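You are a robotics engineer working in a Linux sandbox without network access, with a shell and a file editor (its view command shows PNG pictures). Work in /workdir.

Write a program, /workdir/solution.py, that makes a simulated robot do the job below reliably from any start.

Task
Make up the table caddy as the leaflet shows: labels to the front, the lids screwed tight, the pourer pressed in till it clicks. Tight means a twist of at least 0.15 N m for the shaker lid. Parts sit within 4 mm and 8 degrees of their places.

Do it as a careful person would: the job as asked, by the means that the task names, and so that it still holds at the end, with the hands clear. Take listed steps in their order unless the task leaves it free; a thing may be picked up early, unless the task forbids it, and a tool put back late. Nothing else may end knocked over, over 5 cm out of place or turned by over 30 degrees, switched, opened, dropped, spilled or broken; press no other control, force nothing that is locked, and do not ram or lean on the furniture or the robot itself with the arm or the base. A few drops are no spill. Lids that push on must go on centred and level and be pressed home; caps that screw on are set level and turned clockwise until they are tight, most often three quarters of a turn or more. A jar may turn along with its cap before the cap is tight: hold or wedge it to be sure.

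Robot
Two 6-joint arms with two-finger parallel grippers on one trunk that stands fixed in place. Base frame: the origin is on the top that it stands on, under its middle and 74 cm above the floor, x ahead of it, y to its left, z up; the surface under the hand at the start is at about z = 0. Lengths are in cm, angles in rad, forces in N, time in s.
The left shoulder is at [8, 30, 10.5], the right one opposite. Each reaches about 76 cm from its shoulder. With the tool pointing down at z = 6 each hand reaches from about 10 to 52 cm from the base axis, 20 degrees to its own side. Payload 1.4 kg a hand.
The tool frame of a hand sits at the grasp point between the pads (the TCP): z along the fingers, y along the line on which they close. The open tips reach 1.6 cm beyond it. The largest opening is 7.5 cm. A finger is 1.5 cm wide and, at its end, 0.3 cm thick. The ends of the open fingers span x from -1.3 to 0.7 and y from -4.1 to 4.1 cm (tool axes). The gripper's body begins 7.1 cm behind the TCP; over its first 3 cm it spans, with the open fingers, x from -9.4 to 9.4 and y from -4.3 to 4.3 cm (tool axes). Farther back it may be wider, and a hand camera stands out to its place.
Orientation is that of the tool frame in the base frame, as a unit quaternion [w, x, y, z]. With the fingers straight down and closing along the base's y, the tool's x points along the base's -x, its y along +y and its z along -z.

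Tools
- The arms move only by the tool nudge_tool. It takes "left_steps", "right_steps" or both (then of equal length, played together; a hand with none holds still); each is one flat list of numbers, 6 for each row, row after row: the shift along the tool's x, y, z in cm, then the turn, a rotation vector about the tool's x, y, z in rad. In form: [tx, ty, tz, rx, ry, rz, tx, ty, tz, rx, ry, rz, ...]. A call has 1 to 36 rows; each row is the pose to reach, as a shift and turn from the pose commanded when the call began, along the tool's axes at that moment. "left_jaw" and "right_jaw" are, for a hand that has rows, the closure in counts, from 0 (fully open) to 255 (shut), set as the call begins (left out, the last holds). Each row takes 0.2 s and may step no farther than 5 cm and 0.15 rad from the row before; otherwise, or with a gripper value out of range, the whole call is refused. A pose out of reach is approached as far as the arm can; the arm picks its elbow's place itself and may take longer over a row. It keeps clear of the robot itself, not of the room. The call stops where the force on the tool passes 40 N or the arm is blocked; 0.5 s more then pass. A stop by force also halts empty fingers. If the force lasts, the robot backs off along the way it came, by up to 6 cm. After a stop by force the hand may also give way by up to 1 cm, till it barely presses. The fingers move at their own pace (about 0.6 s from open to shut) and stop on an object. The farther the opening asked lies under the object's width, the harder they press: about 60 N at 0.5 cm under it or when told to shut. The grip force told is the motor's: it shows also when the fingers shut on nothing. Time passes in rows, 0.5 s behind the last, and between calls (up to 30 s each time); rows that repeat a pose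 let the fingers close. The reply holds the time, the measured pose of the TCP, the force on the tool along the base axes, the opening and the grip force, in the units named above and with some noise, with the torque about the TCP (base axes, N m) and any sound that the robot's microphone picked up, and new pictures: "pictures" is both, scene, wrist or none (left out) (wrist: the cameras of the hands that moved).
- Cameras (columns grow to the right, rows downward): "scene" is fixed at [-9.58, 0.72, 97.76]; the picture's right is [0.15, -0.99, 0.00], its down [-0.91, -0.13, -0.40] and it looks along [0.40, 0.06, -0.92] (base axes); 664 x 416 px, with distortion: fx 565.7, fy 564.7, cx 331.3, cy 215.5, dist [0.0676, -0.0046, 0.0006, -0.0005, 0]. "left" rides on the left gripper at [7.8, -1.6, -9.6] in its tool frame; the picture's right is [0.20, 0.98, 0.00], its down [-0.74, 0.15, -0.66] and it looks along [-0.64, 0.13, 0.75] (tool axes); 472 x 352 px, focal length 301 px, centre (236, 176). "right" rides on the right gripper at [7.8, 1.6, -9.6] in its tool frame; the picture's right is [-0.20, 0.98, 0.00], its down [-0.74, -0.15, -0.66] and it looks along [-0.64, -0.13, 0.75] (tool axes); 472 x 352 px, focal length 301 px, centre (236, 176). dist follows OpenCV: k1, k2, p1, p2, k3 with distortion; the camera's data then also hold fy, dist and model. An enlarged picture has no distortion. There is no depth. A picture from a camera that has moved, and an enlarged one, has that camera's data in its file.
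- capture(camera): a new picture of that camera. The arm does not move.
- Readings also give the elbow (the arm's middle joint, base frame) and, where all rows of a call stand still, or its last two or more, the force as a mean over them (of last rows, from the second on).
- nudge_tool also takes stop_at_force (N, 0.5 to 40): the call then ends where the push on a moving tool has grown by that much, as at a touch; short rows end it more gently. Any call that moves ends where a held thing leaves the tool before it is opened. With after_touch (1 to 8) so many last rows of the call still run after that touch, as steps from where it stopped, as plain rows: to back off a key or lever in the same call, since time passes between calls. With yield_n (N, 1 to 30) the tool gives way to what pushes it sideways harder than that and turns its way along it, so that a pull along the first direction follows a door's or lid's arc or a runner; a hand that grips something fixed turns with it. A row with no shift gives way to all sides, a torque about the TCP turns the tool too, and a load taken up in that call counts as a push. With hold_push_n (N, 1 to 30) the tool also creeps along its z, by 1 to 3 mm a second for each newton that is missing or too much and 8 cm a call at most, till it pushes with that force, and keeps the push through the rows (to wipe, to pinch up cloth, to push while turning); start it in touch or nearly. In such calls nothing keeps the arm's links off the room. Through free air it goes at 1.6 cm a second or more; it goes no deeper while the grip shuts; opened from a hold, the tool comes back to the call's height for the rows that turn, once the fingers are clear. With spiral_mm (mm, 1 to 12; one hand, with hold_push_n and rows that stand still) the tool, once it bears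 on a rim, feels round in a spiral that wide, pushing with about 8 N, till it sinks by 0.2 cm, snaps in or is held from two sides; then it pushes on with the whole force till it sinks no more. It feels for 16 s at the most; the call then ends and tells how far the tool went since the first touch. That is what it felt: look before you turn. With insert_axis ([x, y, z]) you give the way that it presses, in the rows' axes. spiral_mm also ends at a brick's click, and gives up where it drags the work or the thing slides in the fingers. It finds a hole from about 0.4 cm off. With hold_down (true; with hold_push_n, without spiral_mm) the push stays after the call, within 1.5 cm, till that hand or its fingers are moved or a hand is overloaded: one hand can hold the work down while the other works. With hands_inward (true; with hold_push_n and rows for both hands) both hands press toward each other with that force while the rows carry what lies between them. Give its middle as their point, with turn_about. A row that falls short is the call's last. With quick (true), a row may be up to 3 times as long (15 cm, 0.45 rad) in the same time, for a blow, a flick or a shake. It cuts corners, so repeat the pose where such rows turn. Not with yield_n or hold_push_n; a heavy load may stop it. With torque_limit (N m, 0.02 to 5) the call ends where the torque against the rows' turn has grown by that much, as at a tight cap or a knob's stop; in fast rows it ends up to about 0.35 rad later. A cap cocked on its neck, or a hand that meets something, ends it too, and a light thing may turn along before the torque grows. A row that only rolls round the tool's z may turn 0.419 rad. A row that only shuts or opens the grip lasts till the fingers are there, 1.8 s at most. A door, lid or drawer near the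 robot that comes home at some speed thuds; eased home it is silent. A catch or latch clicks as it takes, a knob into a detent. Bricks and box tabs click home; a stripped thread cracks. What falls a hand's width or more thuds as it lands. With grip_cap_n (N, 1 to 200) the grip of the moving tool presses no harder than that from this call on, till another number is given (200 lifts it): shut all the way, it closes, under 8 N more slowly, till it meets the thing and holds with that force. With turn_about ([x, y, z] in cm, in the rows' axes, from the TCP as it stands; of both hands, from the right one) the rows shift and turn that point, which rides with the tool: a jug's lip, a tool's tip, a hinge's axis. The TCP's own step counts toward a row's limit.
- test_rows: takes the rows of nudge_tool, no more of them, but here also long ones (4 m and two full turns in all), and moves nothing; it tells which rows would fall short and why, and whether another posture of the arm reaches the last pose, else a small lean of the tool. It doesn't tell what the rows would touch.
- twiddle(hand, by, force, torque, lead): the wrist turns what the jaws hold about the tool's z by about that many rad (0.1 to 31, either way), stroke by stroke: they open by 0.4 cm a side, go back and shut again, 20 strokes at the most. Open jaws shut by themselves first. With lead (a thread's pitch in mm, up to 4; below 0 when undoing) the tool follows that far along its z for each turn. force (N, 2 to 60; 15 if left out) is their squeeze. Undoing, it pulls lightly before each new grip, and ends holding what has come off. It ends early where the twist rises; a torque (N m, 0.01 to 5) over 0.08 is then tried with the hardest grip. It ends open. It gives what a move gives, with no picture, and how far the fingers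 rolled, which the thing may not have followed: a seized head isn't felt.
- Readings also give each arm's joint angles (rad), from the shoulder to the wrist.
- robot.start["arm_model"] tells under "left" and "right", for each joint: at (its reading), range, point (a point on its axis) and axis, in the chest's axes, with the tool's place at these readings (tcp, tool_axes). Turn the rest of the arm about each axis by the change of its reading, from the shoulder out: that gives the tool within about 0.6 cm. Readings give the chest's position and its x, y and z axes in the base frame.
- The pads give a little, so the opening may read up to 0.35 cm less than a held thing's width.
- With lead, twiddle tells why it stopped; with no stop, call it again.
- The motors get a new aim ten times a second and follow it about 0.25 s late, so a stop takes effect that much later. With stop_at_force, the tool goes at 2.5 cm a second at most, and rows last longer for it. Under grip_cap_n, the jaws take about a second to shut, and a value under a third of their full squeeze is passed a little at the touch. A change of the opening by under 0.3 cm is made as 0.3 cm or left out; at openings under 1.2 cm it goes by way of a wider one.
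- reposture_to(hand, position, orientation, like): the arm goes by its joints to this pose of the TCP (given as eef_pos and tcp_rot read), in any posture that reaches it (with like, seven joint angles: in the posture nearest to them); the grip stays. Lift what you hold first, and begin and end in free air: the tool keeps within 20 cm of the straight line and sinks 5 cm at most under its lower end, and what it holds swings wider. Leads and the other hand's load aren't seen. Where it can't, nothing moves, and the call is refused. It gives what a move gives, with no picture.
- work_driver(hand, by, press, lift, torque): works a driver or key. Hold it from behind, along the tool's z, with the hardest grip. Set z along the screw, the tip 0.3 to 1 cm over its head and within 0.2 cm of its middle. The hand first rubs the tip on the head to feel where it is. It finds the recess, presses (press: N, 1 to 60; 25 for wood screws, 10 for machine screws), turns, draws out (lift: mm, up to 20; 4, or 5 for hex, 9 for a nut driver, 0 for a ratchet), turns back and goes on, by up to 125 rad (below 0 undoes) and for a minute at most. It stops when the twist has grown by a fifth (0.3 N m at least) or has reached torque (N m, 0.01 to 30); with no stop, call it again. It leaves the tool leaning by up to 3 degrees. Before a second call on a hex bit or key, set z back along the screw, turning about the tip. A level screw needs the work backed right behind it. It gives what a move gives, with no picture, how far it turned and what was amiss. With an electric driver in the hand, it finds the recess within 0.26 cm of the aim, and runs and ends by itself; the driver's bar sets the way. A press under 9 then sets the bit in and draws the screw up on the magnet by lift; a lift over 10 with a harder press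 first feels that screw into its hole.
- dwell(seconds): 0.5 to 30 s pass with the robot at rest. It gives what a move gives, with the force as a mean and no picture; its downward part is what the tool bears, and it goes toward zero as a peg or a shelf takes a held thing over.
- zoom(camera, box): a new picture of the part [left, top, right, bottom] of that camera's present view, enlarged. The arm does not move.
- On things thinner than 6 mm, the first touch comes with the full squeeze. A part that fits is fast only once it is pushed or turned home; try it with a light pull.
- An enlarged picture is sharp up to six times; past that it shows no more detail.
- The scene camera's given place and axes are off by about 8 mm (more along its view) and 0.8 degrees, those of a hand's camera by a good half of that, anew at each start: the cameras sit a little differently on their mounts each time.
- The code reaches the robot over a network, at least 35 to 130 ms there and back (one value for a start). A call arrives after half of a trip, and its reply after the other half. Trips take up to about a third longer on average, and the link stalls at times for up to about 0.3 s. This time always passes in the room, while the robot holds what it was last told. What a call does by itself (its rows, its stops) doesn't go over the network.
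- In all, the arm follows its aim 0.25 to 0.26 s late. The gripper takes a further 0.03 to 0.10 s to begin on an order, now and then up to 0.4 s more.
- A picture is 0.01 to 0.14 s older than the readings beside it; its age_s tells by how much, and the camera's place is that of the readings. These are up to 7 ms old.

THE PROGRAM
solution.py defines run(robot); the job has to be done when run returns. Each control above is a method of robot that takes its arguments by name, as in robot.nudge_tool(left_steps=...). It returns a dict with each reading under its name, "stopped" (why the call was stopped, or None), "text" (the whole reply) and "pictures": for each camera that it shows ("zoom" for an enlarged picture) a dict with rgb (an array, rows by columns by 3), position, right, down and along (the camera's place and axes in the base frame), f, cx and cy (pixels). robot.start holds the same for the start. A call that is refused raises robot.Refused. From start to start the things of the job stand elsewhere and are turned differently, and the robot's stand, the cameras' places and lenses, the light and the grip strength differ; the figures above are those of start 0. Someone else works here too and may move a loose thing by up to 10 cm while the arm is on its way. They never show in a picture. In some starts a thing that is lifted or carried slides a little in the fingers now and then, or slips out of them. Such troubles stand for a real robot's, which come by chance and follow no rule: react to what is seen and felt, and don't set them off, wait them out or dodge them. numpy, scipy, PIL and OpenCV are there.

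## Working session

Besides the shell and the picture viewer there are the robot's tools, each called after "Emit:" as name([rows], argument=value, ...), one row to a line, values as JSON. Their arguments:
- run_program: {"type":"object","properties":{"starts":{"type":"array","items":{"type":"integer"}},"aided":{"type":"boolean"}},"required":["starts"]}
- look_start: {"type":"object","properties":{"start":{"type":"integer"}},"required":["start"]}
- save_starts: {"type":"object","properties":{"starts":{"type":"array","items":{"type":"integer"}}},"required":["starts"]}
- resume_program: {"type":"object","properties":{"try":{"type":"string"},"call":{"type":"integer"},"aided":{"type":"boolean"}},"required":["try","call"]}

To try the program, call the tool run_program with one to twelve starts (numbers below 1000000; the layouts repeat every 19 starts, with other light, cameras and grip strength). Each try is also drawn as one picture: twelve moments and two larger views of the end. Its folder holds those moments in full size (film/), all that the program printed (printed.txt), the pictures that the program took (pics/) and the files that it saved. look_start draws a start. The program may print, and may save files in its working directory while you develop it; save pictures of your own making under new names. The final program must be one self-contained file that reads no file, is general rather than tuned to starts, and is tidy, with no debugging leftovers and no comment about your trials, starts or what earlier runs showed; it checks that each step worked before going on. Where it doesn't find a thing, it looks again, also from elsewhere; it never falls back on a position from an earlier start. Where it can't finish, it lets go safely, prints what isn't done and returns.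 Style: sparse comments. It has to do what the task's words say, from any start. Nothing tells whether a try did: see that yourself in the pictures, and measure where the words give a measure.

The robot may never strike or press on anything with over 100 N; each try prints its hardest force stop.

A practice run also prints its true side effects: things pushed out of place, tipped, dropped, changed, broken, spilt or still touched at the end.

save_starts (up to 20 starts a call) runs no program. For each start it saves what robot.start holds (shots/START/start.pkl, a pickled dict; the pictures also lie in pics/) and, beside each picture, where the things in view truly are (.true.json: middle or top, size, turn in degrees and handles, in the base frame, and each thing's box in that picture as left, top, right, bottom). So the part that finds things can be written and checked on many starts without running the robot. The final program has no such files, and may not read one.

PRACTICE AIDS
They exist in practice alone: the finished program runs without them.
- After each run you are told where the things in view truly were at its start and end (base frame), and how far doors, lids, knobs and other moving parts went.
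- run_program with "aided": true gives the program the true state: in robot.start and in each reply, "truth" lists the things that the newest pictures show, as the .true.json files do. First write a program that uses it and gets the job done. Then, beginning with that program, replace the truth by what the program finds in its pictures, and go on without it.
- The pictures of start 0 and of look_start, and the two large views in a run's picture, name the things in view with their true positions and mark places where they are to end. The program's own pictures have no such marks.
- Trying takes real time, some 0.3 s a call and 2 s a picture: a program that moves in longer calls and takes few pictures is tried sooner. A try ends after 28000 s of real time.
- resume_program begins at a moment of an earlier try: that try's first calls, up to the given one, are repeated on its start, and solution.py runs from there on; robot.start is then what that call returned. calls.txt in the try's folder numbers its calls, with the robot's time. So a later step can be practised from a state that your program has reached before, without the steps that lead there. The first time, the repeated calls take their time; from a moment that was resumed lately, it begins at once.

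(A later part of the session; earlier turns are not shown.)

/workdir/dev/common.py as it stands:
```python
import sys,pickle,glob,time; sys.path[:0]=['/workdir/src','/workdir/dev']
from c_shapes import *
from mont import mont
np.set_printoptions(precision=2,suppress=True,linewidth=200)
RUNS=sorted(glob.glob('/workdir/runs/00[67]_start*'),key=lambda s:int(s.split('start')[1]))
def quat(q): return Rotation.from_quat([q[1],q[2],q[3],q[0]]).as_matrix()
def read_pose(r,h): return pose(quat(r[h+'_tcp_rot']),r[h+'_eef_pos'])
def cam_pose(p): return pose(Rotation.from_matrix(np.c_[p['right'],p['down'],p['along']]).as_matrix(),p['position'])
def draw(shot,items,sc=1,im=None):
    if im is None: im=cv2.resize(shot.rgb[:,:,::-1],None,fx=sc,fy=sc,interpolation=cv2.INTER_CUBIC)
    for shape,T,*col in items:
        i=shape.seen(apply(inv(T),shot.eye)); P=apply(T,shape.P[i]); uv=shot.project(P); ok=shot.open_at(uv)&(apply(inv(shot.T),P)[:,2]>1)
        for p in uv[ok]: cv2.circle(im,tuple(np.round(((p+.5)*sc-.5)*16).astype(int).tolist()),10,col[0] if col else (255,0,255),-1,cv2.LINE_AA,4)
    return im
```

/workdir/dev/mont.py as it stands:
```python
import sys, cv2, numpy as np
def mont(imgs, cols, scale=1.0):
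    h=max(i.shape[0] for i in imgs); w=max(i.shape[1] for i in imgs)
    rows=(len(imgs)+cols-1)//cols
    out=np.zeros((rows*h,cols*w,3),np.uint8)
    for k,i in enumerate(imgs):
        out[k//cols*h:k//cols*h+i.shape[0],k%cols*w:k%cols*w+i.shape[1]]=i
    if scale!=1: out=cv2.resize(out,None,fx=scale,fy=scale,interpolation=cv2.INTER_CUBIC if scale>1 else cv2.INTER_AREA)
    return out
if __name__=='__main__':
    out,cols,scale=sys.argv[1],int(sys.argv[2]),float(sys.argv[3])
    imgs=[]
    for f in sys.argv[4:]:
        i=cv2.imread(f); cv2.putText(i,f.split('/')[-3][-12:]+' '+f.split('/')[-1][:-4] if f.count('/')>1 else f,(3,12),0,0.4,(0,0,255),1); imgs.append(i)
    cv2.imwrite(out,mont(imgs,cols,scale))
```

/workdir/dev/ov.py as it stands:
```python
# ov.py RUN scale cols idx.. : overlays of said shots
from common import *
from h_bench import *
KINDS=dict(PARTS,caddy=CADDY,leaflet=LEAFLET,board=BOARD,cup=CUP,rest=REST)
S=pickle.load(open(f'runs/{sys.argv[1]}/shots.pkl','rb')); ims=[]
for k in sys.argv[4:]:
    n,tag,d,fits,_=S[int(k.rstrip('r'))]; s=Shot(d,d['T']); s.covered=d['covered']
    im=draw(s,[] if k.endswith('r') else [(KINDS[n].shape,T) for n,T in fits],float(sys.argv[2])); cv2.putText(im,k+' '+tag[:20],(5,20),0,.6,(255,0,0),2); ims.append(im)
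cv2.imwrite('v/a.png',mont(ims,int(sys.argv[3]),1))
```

Emit:
run_program(starts=[85,86,87,88,89,90,91,92], aided=true)

```text
start 85: the program ran to its end; ended at 1524 s after 682 calls; force stops 0; side effects: none; picture: runs/050_start85/film.png
truly, at the start (base frame, cm): cheese shaker middle [40.8, 27.6, 4.9], turned -71.0 degrees; chilli shaker middle [55.7, 39.5, 2.3], turned 67.0 degrees; oregano shaker middle [46.4, -15.8, 4.9], turned -94.0 degrees; oil cruet middle [37.8, -12.4, 7.1], turned -149.0 degrees; table number sign middle [36.2, -20.0, 8.4], turned -90.0 degrees; shaker lid middle [30.0, 43.2, 1.7], turned 47.0 degrees; shaker lid middle [28.0, -13.4, 1.7], turned 52.0 degrees; oil pourer middle [29.2, -24.5, 4.1], turned -90.0 degrees; white parts board middle [36.7, 36.0, 0.4], turned -90.0 degrees; sign rest middle [36.2, -20.0, 2.6], turned -90.0 degrees; grey parts board middle [36.7, -20.0, 1.1], turned -90.0 degrees; napkin middle [36.2, -47.1, 1.6], its own corners [[40.2, -50.3, 0.1], [35.0, -56.2, 1.6], [25.8, -44.1, 0.1], [46.0, -34.5, 0.1]], 34% lying open; table caddy middle [37.7, 8.0, 2.5], turned -90.0 degrees; caddy leaflet middle [62.5, 8.4, 13.3], turned -91.0 degrees
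truly, at the end (base frame, cm): cheese shaker middle [36.2, 19.6, 5.1], turned -91.0 degrees; chilli shaker middle [36.2, 11.8, 5.1], turned -92.0 degrees; oregano shaker middle [36.2, 4.0, 5.1], turned -90.0 degrees; oil cruet middle [36.3, -3.8, 7.3], turned -90.0 degrees; table number sign middle [41.5, 8.0, 8.1], turned -90.0 degrees; shaker lid middle [36.2, 19.6, 8.9], turned -11.0 degrees; shaker lid middle [36.2, 4.0, 8.9], turned 43.0 degrees; shaker lid middle [36.2, 11.8, 8.9], turned -157.0 degrees; oil pourer middle [36.3, -3.8, 15.4], turned 0.0 degrees; napkin middle [36.2, -47.1, 1.6], its own corners [[40.2, -50.3, 0.1], [35.0, -56.2, 1.6], [25.8, -44.1, 0.1], [46.0, -34.5, 0.1]], 34% lying open; white parts board middle [36.7, 36.0, 0.4], turned -90.0 degrees; sign rest middle [36.1, -20.0, 2.6], turned -90.0 degrees; grey parts board middle [36.7, -20.0, 1.1], turned -90.0 degrees
the caddy is made up
calls 683 cpu 179 MB 287

start 86: the program ran to its end; ended at 2033 s after 865 calls; force stops 0; side effects: none; picture: runs/050_start86/film.png
truly, at the start (base frame, cm): cheese shaker middle [37.8, 25.3, 4.9], turned 87.0 degrees; chilli shaker middle [42.2, 46.1, 2.3], turned 29.0 degrees; oregano shaker middle [45.7, -24.4, 4.9], turned 177.0 degrees; oil cruet middle [38.7, -32.4, 7.1], turned 136.0 degrees; table number sign middle [32.9, -24.8, 8.4], turned -85.0 degrees; shaker lid middle [29.0, 24.4, 1.7], turned -173.0 degrees; shaker lid middle [31.0, 31.2, 1.7], turned 14.0 degrees; shaker lid middle [25.6, -18.9, 1.7], turned -112.0 degrees; oil pourer middle [26.4, -30.0, 4.1], turned -85.0 degrees; white parts board middle [36.7, 31.0, 0.4], turned -90.0 degrees; sign rest middle [32.9, -24.8, 2.6], turned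 -85.0 degrees; grey parts board middle [33.4, -24.8, 1.1], turned -85.0 degrees; table caddy middle [37.7, 3.0, 2.5], turned -90.0 degrees; caddy leaflet middle [62.0, 8.7, 13.3], turned -89.0 degrees; napkin middle [36.2, -52.1, 1.6], its own corners [[40.2, -55.3, 0.1], [35.0, -61.2, 1.6], [25.8, -49.1, 0.1], [46.0, -39.5, 0.1]], 34% lying open
truly, at the end (base frame, cm): cheese shaker middle [36.2, 14.6, 5.1], turned -90.0 degrees; chilli shaker middle [36.2, 7.0, 5.1], turned -90.0 degrees; oregano shaker middle [36.2, -1.0, 5.1], turned -90.0 degrees; oil cruet middle [36.2, -8.7, 7.3], turned -90.0 degrees; table number sign middle [41.3, 3.0, 8.1], turned -90.0 degrees; shaker lid middle [36.2, 14.6, 8.9], turned -85.0 degrees; shaker lid middle [36.2, 7.0, 8.9], turned 106.0 degrees; shaker lid middle [36.2, -1.0, 8.9], turned -15.0 degrees; oil pourer middle [36.2, -8.7, 15.4], turned -9.0 degrees; napkin middle [36.2, -52.1, 1.6], its own corners [[40.2, -55.3, 0.1], [35.0, -61.2, 1.6], [25.8, -49.1, 0.1], [46.0, -39.5, 0.1]], 34% lying open; white parts board middle [36.7, 31.0, 0.4], turned -90.0 degrees; grey parts board middle [33.4, -24.8, 1.1], turned -85.0 degrees
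setback: the cheese is no longer where it was
setback: the chilli could not be brought over its place
setback: the left arm was stopped on its way: stopped in row 15 (left hand): the held thing left the tool; the commanded pose is now the measured one
the caddy is made up
calls 866 cpu 342 MB 338

start 87: the program ran to its end; ended at 5547 s after 2035 calls; force stops 0; side effects: none; picture: runs/050_start87/film.png
truly, at the start (base frame, cm): cheese shaker middle [41.2, 22.3, 4.9], turned -177.0 degrees; chilli shaker middle [40.1, 36.4, 4.7], turned 141.0 degrees; oregano shaker middle [46.3, -23.0, 4.9], turned -22.0 degrees; oil cruet middle [36.1, -50.0, 2.4], turned -77.0 degrees; table number sign middle [35.7, -30.1, 8.4], turned -88.0 degrees; shaker lid middle [31.8, 21.5, 1.7], turned -123.0 degrees; shaker lid middle [30.7, 30.2, 1.7], turned -90.0 degrees; shaker lid middle [28.1, -25.9, 1.7], turned -88.0 degrees; oil pourer middle [28.9, -34.8, 4.1], turned -88.0 degrees; sign rest middle [35.7, -30.1, 2.6], turned -88.0 degrees; white parts board middle [36.7, 26.0, 0.4], turned -90.0 degrees; grey parts board middle [36.2, -30.0, 1.1], turned -88.0 degrees; napkin middle [36.1, -57.5, 1.4], its own corners [[40.2, -60.4, 0.1], [35.0, -66.6, 1.7], [25.7, -54.1, 0.1], [46.0, -44.4, 0.1]], 35% lying open; table caddy middle [37.7, -2.0, 2.5], turned -90.0 degrees; caddy leaflet middle [62.2, -4.9, 13.3], turned -90.0 degrees
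truly, at the end (base frame, cm): cheese shaker middle [36.4, 9.6, 5.1], turned -90.0 degrees; chilli shaker middle [36.3, 1.9, 5.1], turned -90.0 degrees; oil cruet middle [36.1, -50.0, 2.4], turned -77.0 degrees; table number sign middle [35.7, -30.1, 8.4], turned -88.0 degrees; shaker lid middle [31.8, 21.5, 1.7], turned -123.0 degrees; shaker lid middle [30.7, 30.2, 1.7], turned -90.0 degrees; shaker lid middle [28.1, -25.9, 1.7], turned -88.0 degrees; oil pourer middle [28.9, -34.8, 4.1], turned -88.0 degrees; napkin middle [36.1, -57.5, 1.4], its own corners [[40.2, -60.4, 0.1], [35.0, -66.6, 1.7], [25.7, -54.1, 0.1], [46.0, -44.4, 0.1]], 35% lying open; sign rest middle [35.7, -30.1, 2.6], turned -88.0 degrees; grey parts board middle [36.2, -30.0, 1.1], turned -88.0 degrees; white parts board middle [36.7, 26.0, 0.4], turned -90.0 degrees
setback: the lid is not to be found
setback: the lid is not to be found
setback: the lid is not to be found
setback: the chilli has slid from its hold
setback: the lid is not to be found
setback: the lid is not to be found
setback: the lid is not to be found
setback: the lid is not to be found
setback: the lid is not to be found
setback: the lid is not to be found
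setback: the lid is not to be found
setback: the lid is not to be found
not done: lid tight on the cheese shaker; lid tight on the chilli shaker; lid tight on the oregano shaker; cruet in its pocket; pourer pressed in; sign in its slot
calls 2036 cpu 1393 MB 563

start 88: the program ran to its end; ended at 1623 s after 728 calls; force stops 0; side effects: none; picture: runs/050_start88/film.png
truly, at the start (base frame, cm): cheese shaker middle [56.3, 39.5, 2.3], turned -92.0 degrees; chilli shaker middle [41.8, 34.1, 4.9], turned -47.0 degrees; oregano shaker middle [45.3, -22.2, 4.9], turned 85.0 degrees; oil cruet middle [56.8, -31.0, 3.0], turned -90.0 degrees; table number sign middle [35.7, -24.0, 8.4], turned -93.0 degrees; shaker lid middle [30.7, 26.8, 1.7], turned -90.0 degrees; shaker lid middle [30.7, 35.2, 1.7], turned -90.0 degrees; shaker lid middle [29.2, -20.9, 1.7], turned -99.0 degrees; oil pourer middle [28.5, -28.1, 4.1], turned -93.0 degrees; white parts board middle [36.7, 31.0, 0.4], turned -90.0 degrees; sign rest middle [35.7, -24.0, 2.6], turned -93.0 degrees; grey parts board middle [36.2, -24.0, 1.1], turned -93.0 degrees; napkin middle [36.2, -52.1, 1.6], its own corners [[40.2, -55.3, 0.1], [35.0, -61.2, 1.6], [25.8, -49.1, 0.1], [46.0, -39.5, 0.1]], 34% lying open; table caddy middle [37.7, 3.0, 2.5], turned -90.0 degrees; caddy leaflet middle [61.5, 5.8, 13.3], turned -90.0 degrees
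truly, at the end (base frame, cm): cheese shaker middle [36.2, 14.7, 5.1], turned -89.0 degrees; chilli shaker middle [36.2, 6.8, 5.1], turned -90.0 degrees; oregano shaker middle [36.4, -0.8, 5.1], turned -89.0 degrees; oil cruet middle [36.4, -8.7, 7.3], turned -89.0 degrees; table number sign middle [41.5, 3.0, 8.1], turned -89.0 degrees; shaker lid middle [36.2, 14.7, 8.9], turned 11.0 degrees; shaker lid middle [36.4, -0.8, 8.9], turned -54.0 degrees; shaker lid middle [36.2, 6.8, 8.9], turned 34.0 degrees; oil pourer middle [36.4, -8.7, 15.4], turned -152.0 degrees; napkin middle [36.2, -52.1, 1.6], its own corners [[40.2, -55.3, 0.1], [35.0, -61.2, 1.6], [25.8, -49.1, 0.1], [46.0, -39.5, 0.1]], 34% lying open; white parts board middle [36.7, 31.0, 0.4], turned -90.0 degrees; sign rest middle [35.7, -24.0, 2.6], turned -93.0 degrees; grey parts board middle [36.2, -24.0, 1.1], turned -93.0 degrees
the caddy is made up
calls 729 cpu 213 MB 424

start 89: the program ran to its end; ended at 1665 s after 756 calls; force stops 0; side effects: none; picture: runs/050_start89/film.png
truly, at the start (base frame, cm): cheese shaker middle [47.4, 42.0, 4.9], turned -7.0 degrees; chilli shaker middle [43.3, 54.9, 4.9], turned -113.0 degrees; oregano shaker middle [49.6, 2.1, 2.3], turned -89.0 degrees; oil cruet middle [30.7, -18.8, 7.1], turned -10.0 degrees; table number sign middle [32.6, -10.4, 8.4], turned -98.0 degrees; shaker lid middle [30.7, 41.8, 1.7], turned -90.0 degrees; shaker lid middle [30.7, 50.2, 1.7], turned -90.0 degrees; shaker lid middle [26.6, -4.4, 1.7], turned 116.0 degrees; oil pourer middle [23.4, -12.4, 2.0], turned -21.0 degrees; napkin middle [36.2, -37.1, 1.6], its own corners [[40.2, -40.3, 0.1], [35.0, -46.2, 1.6], [25.8, -34.1, 0.1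], [46.0, -24.5, 0.1]], 34% lying open; white parts board middle [36.7, 46.0, 0.4], turned -90.0 degrees; sign rest middle [32.6, -10.4, 2.6], turned -98.0 degrees; grey parts board middle [33.1, -10.4, 1.1], turned -98.0 degrees; table caddy middle [37.7, 18.0, 2.5], turned -90.0 degrees
truly, at the end (base frame, cm): cheese shaker middle [36.2, 29.7, 5.1], turned -91.0 degrees; chilli shaker middle [36.2, 21.8, 5.1], turned -91.0 degrees; oregano shaker middle [36.2, 14.0, 5.1], turned -90.0 degrees; oil cruet middle [36.4, 6.2, 7.3], turned -90.0 degrees; table number sign middle [41.4, 17.9, 8.1], turned -90.0 degrees; shaker lid middle [36.2, 29.7, 8.9], turned 33.0 degrees; shaker lid middle [36.2, 14.0, 8.9], turned 25.0 degrees; shaker lid middle [36.2, 21.8, 8.9], turned 19.0 degrees; oil pourer middle [36.4, 6.2, 15.4], turned -146.0 degrees; napkin middle [36.2, -37.1, 1.6], its own corners [[40.2, -40.3, 0.1], [35.0, -46.2, 1.6], [25.8, -34.1, 0.1], [46.0, -24.5, 0.1]], 34% lying open; white parts board middle [36.7, 46.0, 0.4], turned -90.0 degrees; table caddy middle [37.7, 18.0, 2.5], turned -90.0 degrees
the caddy is made up
calls 757 cpu 217 MB 320

start 90: the program ran to its end; ended at 1588 s after 673 calls; force stops 0; side effects: none; picture: runs/050_start90/film.png
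truly, at the start (base frame, cm): cheese shaker middle [48.2, 44.3, 4.9], turned 115.0 degrees; chilli shaker middle [40.1, 50.7, 4.9], turned 140.0 degrees; oregano shaker middle [43.1, -2.3, 4.9], turned -54.0 degrees; oil cruet middle [40.7, -17.8, 7.1], turned -68.0 degrees; table number sign middle [36.2, -10.0, 8.4], turned -90.0 degrees; shaker lid middle [30.7, 41.8, 1.7], turned -90.0 degrees; shaker lid middle [30.7, 50.2, 1.7], turned -90.0 degrees; shaker lid middle [28.7, -5.5, 1.7], turned -90.0 degrees; oil pourer middle [29.2, -14.5, 4.1], turned -90.0 degrees; napkin middle [36.2, -37.1, 1.6], its own corners [[40.2, -40.3, 0.1], [35.0, -46.2, 1.6], [25.8, -34.1, 0.1], [46.0, -24.5, 0.1]], 34% lying open; sign rest middle [36.2, -10.0, 2.6], turned -90.0 degrees; grey parts board middle [36.7, -10.0, 1.1], turned -90.0 degrees; white parts board middle [36.7, 46.0, 0.4], turned -90.0 degrees; table caddy middle [37.7, 18.0, 2.5], turned -90.0 degrees
truly, at the end (base frame, cm): cheese shaker middle [36.4, 29.6, 5.1], turned -92.0 degrees; chilli shaker middle [36.4, 21.8, 5.1], turned -89.0 degrees; oregano shaker middle [36.2, 14.2, 5.1], turned -91.0 degrees; oil cruet middle [36.4, 6.3, 7.3], turned -90.0 degrees; table number sign middle [41.5, 18.1, 8.1], turned -90.0 degrees; shaker lid middle [36.4, 29.6, 8.9], turned 35.0 degrees; shaker lid middle [36.2, 14.2, 8.9], turned -3.0 degrees; shaker lid middle [36.4, 21.8, 8.9], turned 174.0 degrees; oil pourer middle [36.4, 6.3, 15.4], turned -31.0 degrees; napkin middle [36.2, -37.1, 1.6], its own corners [[40.2, -40.3, 0.1], [35.0, -46.2, 1.6], [25.8, -34.1, 0.1], [46.0, -24.5, 0.1]], 34% lying open; white parts board middle [36.7, 46.0, 0.4], turned -90.0 degrees
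the caddy is made up
calls 674 cpu 203 MB 301

start 91: the program ran to its end; ended at 1669 s after 735 calls; force stops 0; side effects: none; picture: runs/050_start91/film.png
truly, at the start (base frame, cm): cheese shaker middle [45.6, 8.0, 4.9], turned -20.0 degrees; chilli shaker middle [38.6, 12.7, 4.9], turned 62.0 degrees; oregano shaker middle [42.8, -30.6, 4.6], turned 90.0 degrees; oil cruet middle [38.6, -48.1, 7.1], turned -81.0 degrees; table number sign middle [32.1, -41.1, 8.4], turned -91.0 degrees; shaker lid middle [26.6, 8.7, 1.7], turned 81.0 degrees; shaker lid middle [30.1, 21.1, 1.7], turned -97.0 degrees; shaker lid middle [24.7, -36.5, 1.7], turned -91.0 degrees; oil pourer middle [23.3, -42.0, 2.0], turned -79.0 degrees; white parts board middle [35.5, 16.2, 0.4], turned -97.0 degrees; sign rest middle [32.1, -41.1, 2.6], turned -91.0 degrees; grey parts board middle [32.6, -41.2, 1.1], turned -91.0 degrees; napkin middle [36.2, -67.1, 1.6], its own corners [[40.2, -70.3, 0.1], [35.0, -76.2, 1.6], [25.8, -64.1, 0.1], [46.0, -54.5, 0.1]], 34% lying open; table caddy middle [37.7, -12.0, 2.5], turned -90.0 degrees; caddy leaflet middle [62.8, -9.4, 13.3], turned -92.0 degrees
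truly, at the end (base frame, cm): cheese shaker middle [36.2, -0.4, 5.1], turned -91.0 degrees; chilli shaker middle [36.3, -8.2, 5.1], turned -90.0 degrees; oregano shaker middle [36.4, -16.0, 5.1], turned -90.0 degrees; oil cruet middle [36.3, -23.7, 7.3], turned -90.0 degrees; table number sign middle [41.5, -12.0, 8.1], turned -90.0 degrees; shaker lid middle [36.2, -0.4, 8.9], turned -176.0 degrees; shaker lid middle [36.3, -8.2, 8.9], turned -26.0 degrees; shaker lid middle [36.4, -16.0, 8.9], turned 0.0 degrees; oil pourer middle [36.3, -23.7, 15.4], turned 153.0 degrees; sign rest middle [32.0, -41.1, 2.6], turned -91.0 degrees; grey parts board middle [32.6, -41.2, 1.1], turned -91.0 degrees; napkin middle [36.2, -67.1, 1.6], its own corners [[40.2, -70.3, 0.1], [35.0, -76.2, 1.6], [25.8, -64.1, 0.1], [46.0, -54.5, 0.1]], 34% lying open; white parts board middle [35.5, 16.2, 0.4], turned -97.0 degrees
setback: no free way for the left arm
the caddy is made up
calls 736 cpu 238 MB 340

start 92: the program ran to its end; ended at 1425 s after 634 calls; force stops 0; side effects: none; picture: runs/050_start92/film.png
truly, at the start (base frame, cm): cheese shaker middle [43.0, 44.2, 4.9], turned -60.0 degrees; chilli shaker middle [37.4, 34.5, 4.9], turned -173.0 degrees; oregano shaker middle [37.7, -8.1, 4.9], turned 91.0 degrees; oil cruet middle [45.3, -13.1, 7.1], turned -177.0 degrees; table number sign middle [36.0, -15.0, 8.4], turned -91.0 degrees; shaker lid middle [30.7, 36.8, 1.7], turned -90.0 degrees; shaker lid middle [30.7, 45.2, 1.7], turned -90.0 degrees; shaker lid middle [28.6, -10.3, 1.7], turned -91.0 degrees; oil pourer middle [28.9, -19.3, 4.1], turned -91.0 degrees; white parts board middle [36.7, 41.0, 0.4], turned -90.0 degrees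; napkin middle [36.2, -42.1, 1.6], its own corners [[40.2, -45.3, 0.1], [35.0, -51.2, 1.6], [25.8, -39.1, 0.1], [46.0, -29.5, 0.1]], 34% lying open; sign rest middle [36.0, -15.0, 2.6], turned -91.0 degrees; grey parts board middle [36.5, -15.0, 1.1], turned -91.0 degrees; table caddy middle [37.7, 13.0, 2.5], turned -90.0 degrees; caddy leaflet middle [63.2, 13.0, 13.3], turned -90.0 degrees
truly, at the end (base frame, cm): cheese shaker middle [36.2, 24.6, 5.1], turned -89.0 degrees; chilli shaker middle [36.3, 16.8, 5.1], turned -92.0 degrees; oregano shaker middle [36.2, 9.0, 5.1], turned -90.0 degrees; oil cruet middle [36.4, 1.2, 7.3], turned -90.0 degrees; table number sign middle [41.4, 12.9, 8.1], turned -91.0 degrees; shaker lid middle [36.2, 24.6, 8.9], turned 28.0 degrees; shaker lid middle [36.3, 16.8, 8.9], turned 11.0 degrees; shaker lid middle [36.2, 9.0, 8.9], turned -60.0 degrees; oil pourer middle [36.4, 1.2, 15.4], turned 13.0 degrees; napkin middle [36.2, -42.1, 1.6], its own corners [[40.2, -45.3, 0.1], [35.0, -51.2, 1.6], [25.8, -39.1, 0.1], [46.0, -29.5, 0.1]], 34% lying open; white parts board middle [36.7, 41.0, 0.4], turned -90.0 degrees
the caddy is made up
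calls 635 cpu 162 MB 285
```

```bash
cd /workdir; f=runs/050_start87/lines.txt; wc -l $f; head -34 $f | cut -c1-210; grep -n "snap" $f | tr '\n' ';' | cut -c1-700
```

```text
568 runs/050_start87/lines.txt
57    seek oil 0.80 0.62 334 0.82 [ 36. -52.   2.]
57    seek oregano 0.83 0.66 712 0.71 [ 46. -23.   1.]
57    seek chilli 0.77 0.64 240 0.67 [40. 35.  1.]
57    seek cheese 0.43 0.28 491 0.63 [39. 22.  3.] 0.42 0.21 690 0.85 [57. 36.  1.] 0.39 0.20 671 0.79 [56. 36.  1.]
69    seek cheese 0.61 0.43 575 0.76 [41. 22.  1.] 0.38 0.19 643 0.78 [53. 36.  2.] 0.37 0.16 742 0.85 [56. 36.  1.]
72    measure cheese 1 0.69 0.56 146 0.73 #0 cheese d[-0.01  0.03  0.  ] t0/0 y0
74    measure cheese 2 0.62 0.46 292 0.70 #1 cheese d[-0.02  0.01  0.  ] t0/0 y0
76    measure cheese 3 0.67 0.49 438 0.78 #2 cheese d[-0.02  0.03  0.  ] t0/0 y0
76    seek lid 0.95 0.77 313 0.87 [ 28. -26.   1.] 0.72 0.52 318 0.87 [30. 30.  1.] 0.59 0.42 333 0.77 [32. 22.  0.]
76    seek lid 0.72 0.52 318 0.87 [30. 30.  1.] 0.59 0.42 333 0.77 [32. 22.  0.] 0.43 0.42 261 0.13 [ 28. -35.   2.]
78    measure lid 1 0.51 0.41 72 0.67 #3 lid d[-0.31  0.07  0.  ] t0/0 y0
80    measure lid 1 0.43 0.30 73 0.75 #4 lid d[-0.24  0.16  0.  ] t0/0 y0
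91    seek lid 0.76 0.57 314 0.86 [30. 30.  1.] 0.69 0.50 310 0.85 [31. 30.  0.] 0.60 0.43 355 0.73 [32. 22.  0.]
94    measure lid 1 0.55 0.46 72 0.67 #5 lid d[-0.34  0.09  0.  ] t0/0 y0
96    measure lid 1 0.64 0.57 72 0.68 #6 lid d[-0.32  0.09  0.  ] t0/0 y0
98    measure lid 2 0.71 0.57 145 0.79 #7 lid d[-0.18  0.06  0.  ] t0/0 y0
100    measure lid 1 0.43 0.30 68 0.74 #8 BAD lid d[-0.24 -0.07 -0.62] t7/0 y0
111    seek lid 0.78 0.60 272 0.84 [30. 30.  1.] 0.66 0.47 305 0.82 [30. 31.  1.] 0.55 0.37 386 0.77 [31. 21.  0.]
111    seek lid 0.63 0.43 331 0.88 [31. 21.  0.] 0.42 0.39 429 0.15 [ 28. -34.   2.]
114    measure lid 1 0.36 0.22 68 0.74 #9 BAD lid d[-0.28  0.07 -0.56] t7/0 y0
125    seek lid 0.60 0.41 348 0.81 [32. 21.  0.] 0.51 0.45 357 0.29 [ 31. -21.   2.] 0.44 0.35 290 0.44 [ 25. -23.   1.]
128    measure lid 1 0.40 0.25 85 0.74 #10 BAD lid d[-0.62  0.49 -0.02] t7/0 y0
131    measure lid 1 0.28 0.30 64 0.16 #11 BAD lid d[0.7  0.92 1.26] t90/0 y0
143    seek lid 0.63 0.42 358 0.90 [31. 22.  0.] 0.51 0.45 357 0.29 [ 31. -21.   2.] 0.44 0.35 290 0.44 [ 25. -23.   1.]
146    measure lid 1 0.41 0.28 68 0.74 #12 BAD lid d[-0.24  0.23 -0.49] t7/0 y0
149    measure lid 1 0.46 0.52 108 0.00 #13 BAD lid d[5.5  5.2  0.59] t131/0 y0
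151    measure lid 2 0.50 0.46 196 0.29 #14 BAD lid d[5.82 4.93 0.88] t131/0 y0
163    seek lid 0.63 0.42 358 0.90 [31. 22.  0.] 0.48 0.46 364 0.14 [ 41. -22.   3.] 0.44 0.35 290 0.44 [ 25. -23.   1.]
166    measure lid 1 0.41 0.28 68 0.73 #15 BAD lid d[-0.29  0.13 -0.46] t7/0 y0
177   seek:1573 < take_stock:1550 < wake:1473 < persist:2334
snap trouble178 call 177 MB 412
234    seek oil 0.84 0.66 484 0.83 [ 36. -44.   2.] 0.75 0.59 386 0.74 [ 36. -53.   2.]
234    seek oregano 0.81 0.63 666 0.75 [ 46. -23.   1.]
234    seek chilli 0.74 0.63 196 0.62 [40. 36.  1.] 0.57 0.48 445 0.41 [ 31. -54.   3.] 0.56 0.49 358 0.35 [ 32. -47.   2.]
31:snap trouble178 call 177 MB 412;60:snap trouble323 call 322 MB 412;80:snap trouble448 call 447 MB 412;111:snap wake call 602 MB 412;144:snap 1 call 663 MB 424;171:snap trouble721 call 720 MB 424;216:snap 2 call 795 MB 424;244:snap 3 call 837 MB 424;269:snap trouble933 call 932 MB 424;299:snap trouble1039 call 1038 MB 424;379:snap trouble1333 call 1332 MB 462;404:snap trouble1429 call 1428 MB 476;436:snap trouble1539 call 1538 MB 495;516:snap trouble1837 call 1836 MB 538;543:snap trouble1937 call 1936 MB 550;568:snap trouble2034 call 2033 MB 563;
```

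```bash
cd /workdir && OMP_NUM_THREADS=1 python dev/ov.py 050_start87 0.7 4 0 1 3 4 5 7 8 10 2>&1 | tail -2
```

```text
(no output)
```

View /workdir/v/a.png

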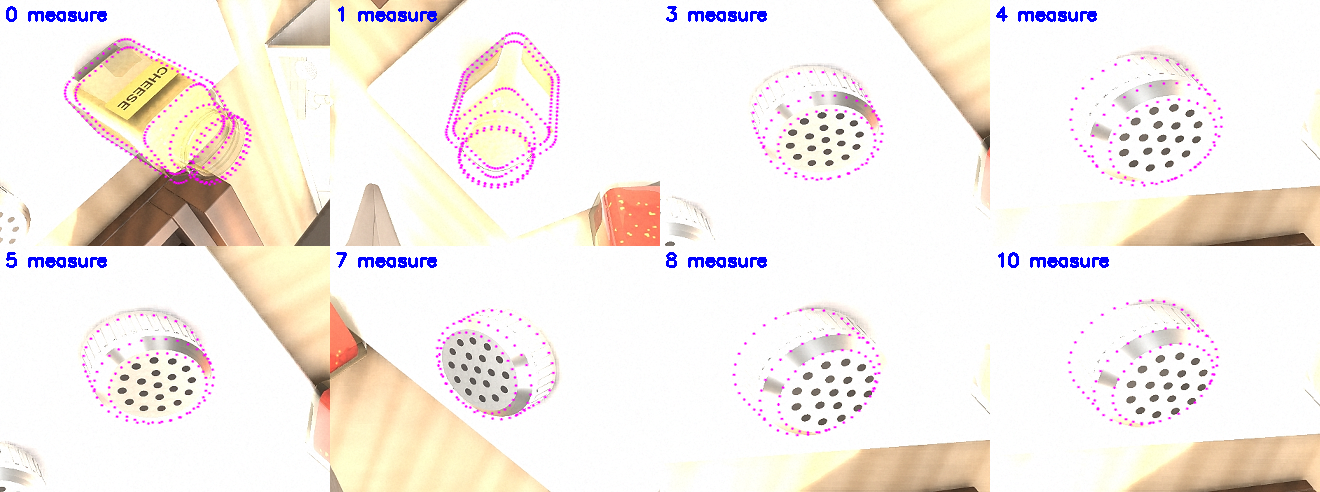

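```bash
cd /workdir && python - <<'E'
import glob,cv2,numpy as np,os
out={}
for d in sorted(glob.glob('runs/0[2-5]*_start*')):
    s=int(d.split('start')[1]); row=[]
    for h in('left','right'):
        F=sorted(glob.glob(f'{d}/pics/0[0-6]*_{h}.png'))[1:13]
        if len(F)<8: break
        I=[cv2.imread(f)[::4,::4] for f in F]
        row+=[np.mean([(i.min(2)>246).mean() for i in I]),np.median([np.median(i) for i in I])]
    if len(row)==4: out[s]=(d,row)
print(len(out))
R=sorted(out.items(),key=lambda x:-max(x[1][1][0],x[1][1][2]))
for s,(d,r) in R[:10]: print(d,'L %.2f %.0f R %.2f %.0f'%tuple(r))
print('darkest',[(s,int(r[1]),int(r[3])) for s,(d,r) in sorted(out.items(),key=lambda x:min(x[1][1][1],x[1][1][3]))[:6]])
print('median level',np.percentile([r[k] for _,r in out.values() for k in(1,3)],[1,10,50,90,99]))
E
p=runs/050_start87/pics; python dev/mont.py v/a.png 4 0.68 $(ls $p/0[0-9][0-9]_left.png | sed -n '3p;8p;9p;11p') $(ls $p/0[0-9][0-9]_right.png | sed -n '3p;8p;9p;11p')
```

```text
70
runs/050_start87 L 0.36 251 R 0.00 122
runs/031_start44 L 0.00 101 R 0.09 143
runs/034_start62 L 0.03 164 R 0.00 130
runs/037_start64 L 0.01 162 R 0.00 133
runs/027_start27 L 0.00 159 R 0.00 133
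runs/031_start48 L 0.00 150 R 0.00 126
runs/046_start1008 L 0.00 124 R 0.00 123
runs/044_start75 L 0.00 144 R 0.00 124
runs/024_start30 L 0.00 153 R 0.00 132
runs/045_start81 L 0.00 120 R 0.00 119
darkest [(1006, 115, 90), (46, 109, 98), (35, 130, 99), (37, 136, 99), (29, 102, 101), (44, 101, 143)]
median level [ 98.39  109.45  128.    145.05  163.415]
```

View /workdir/v/a.png

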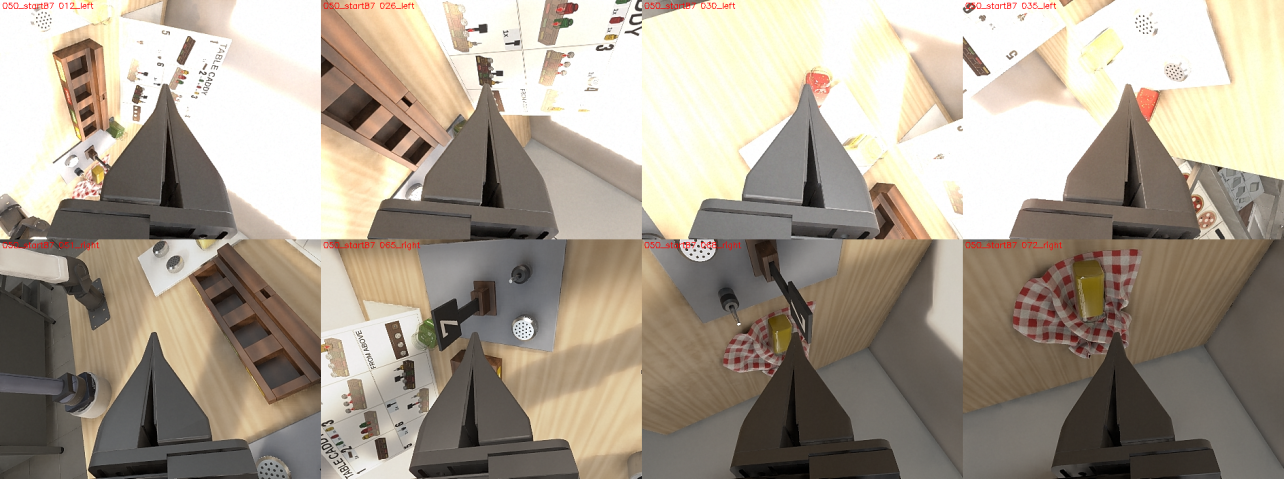

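```bash
cd /workdir; python dev/mont.py v/a.png 4 0.6 runs/050_start87/pics/000_left.png runs/031_start44/pics/000_right.png runs/034_start62/pics/000_left.png runs/047_start1018/pics/000_left.png; sed -n 5,86p src/b_vision.py; grep -n -A12 "^def lid_kind\|^def make_lid\|^def .*lid" src/c_shapes.py | head -40
```

```text
# ---------------------------------------------------------------- shapes

def loft(rings, n=32):
    """Corners of a body with rounded-square sections, each given as (height, half width[, corner radius])."""
    a = (np.arange(n) + 0.5) * 2 * np.pi / n
    way = np.c_[np.cos(a), np.sin(a)]
    out = []
    for z, half, *corner in rings:
        r = corner[0] if corner else half
        out.append(np.c_[np.sign(way) * (half - r) + way * r, np.full(n, z)])
    return np.concatenate(out)


def block(lo, hi):
    return grid(*zip(lo, hi))


def faces_of(corners):
    return np.unique(ConvexHull(corners).equations.round(5), axis=0)


def hidden(P, eye, faces, slack=0.03):
    """Whether a convex body lies between the points and the eye."""
    depth = P @ faces[:, :3].T + faces[:, 3] + slack
    rate = (eye - P) @ faces[:, :3].T
    t = -depth / np.where(np.abs(rate) < 1e-9, 1e-9, rate)
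    enter = np.where(rate <= -1e-9, t, 0.0).max(1)
    leave = np.where(rate > -1e-9, t, 1.0).min(1)
    return np.maximum(enter, 0) < np.minimum(leave, 1)


class Shape:
    """The edges that a thing shows in a picture, as sample points, and the convex bodies that hide them."""

    def __init__(self, step):
        self.step, self.bodies = step, []
        self.P, self.D, self.N = np.zeros((0, 3)), np.zeros((0, 3)), np.zeros((0, 2, 3))
        self.crease, self.weight = np.zeros(0, bool), np.zeros(0)

    def edge(self, a, b, normals, crease, weight):
        a, b = np.asarray(a, float), np.asarray(b, float)
        n = max(1, round(norm(b - a) / self.step))
        self.P = np.r_[self.P, a + np.outer((np.arange(n) + 0.5) / n, b - a)]
        self.D = np.r_[self.D, np.tile(unit(b - a), (n, 1))]
        self.N = np.r_[self.N, np.tile(normals, (n, 1, 1))]
        self.crease = np.r_[self.crease, [crease] * n]
        self.weight = np.r_[self.weight, [weight * min(1.0, norm(b - a) / self.step)] * n]

    def line(self, points, closed=True, facing=(0, 0, 0), weight=1.0):
        points = list(points)
        for a, b in zip(points, points[1:] + points[:closed]):
            self.edge(a, b, np.array([facing, facing], float), True, weight)
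        return self

    def body(self, corners, opaque=True, weight=1.0, crease=0.5):
        hull = ConvexHull(corners)
        for i, others in enumerate(hull.neighbors):
            for k, j in enumerate(others):
                normals = hull.equations[[i, j], :3]
                bend = np.arccos(min(1.0, normals[0] @ normals[1]))
                if i < j and bend > 0.01:
                    self.edge(*corners[np.delete(hull.simplices[i], k)], normals, bend > crease, weight)
        return self.screen(corners) if opaque else self

    def screen(self, corners):
        self.bodies.append(faces_of(corners))
        return self

    def above(self, height):
        part, keep = copy.copy(self), self.P[:, 2] > height
        part.P, part.D, part.N = self.P[keep], self.D[keep], self.N[keep]
        part.crease, part.weight = self.crease[keep], self.weight[keep]
        return part

    def facing(self, eye):
        front = ((eye[..., None, :] - self.P)[..., None, :] * self.N).sum(-1) >= 0
        return np.where(self.crease, front.any(-1), front[..., 0] != front[..., 1])

    def seen(self, eye):
        index = np.flatnonzero(self.facing(eye))
        for faces in self.bodies:
            index = index[~hidden(self.P[index], eye, faces)]
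26:def distance_to(solids, P):
27-    return np.min([s.distance(apply(inv(s.T), P)) for s in solids], 0)
28-
29-
30-def slab(lo, hi, corner=0.0, T=np.eye(4)):
31-    return Solid(T @ shift(np.add(lo, hi) / 2), np.subtract(hi, lo) / 2, corner)
32-
33-
34-def post(half, z0, z1, corner=None):
35-    return slab((-half, -half, z0), (half, half, z1), half if corner is None else corner)
36-
37-
38-@dataclass(eq=False)
--
135:def lid_kind():
136-    shape = Shape(0.3).body(loft([(0, 2.2), (1.44, 2.2), (1.8, 1.8)])).line(loft([(0, 1.92)]), facing=-UP)
137-    kind = Kind(shape, [post(2.2, 0, 1.8)], 1.8, True).coloured(loft([(1.78, 1.4), (1.8, 1.4)]), 1.4)
138-    kind.skin[kind.skin[:, 5] < 0, 2] = 0  # from below, its open mouth shows
139-    kind.rests = rests([0], [0]) + rests([19], range(0, 360, 30))
140-    kind.tumbles = rests([180], [0]) + rests([42, 66, 90, 114, 138, 161], range(0, 360, 20))
141-    return kind
142-
143-
144-def sign_kind():
145-    kind = boxes_kind(0.4, (0.24, 0.97, 0, 8.9), (0.24, 2.78, 8.9, 14.15))
146-    kind.shape = Shape(0.4)
147-    for half, z0, z1 in ((0.97, 0, 9.17), (2.76, 8.87, 14.05)):
```

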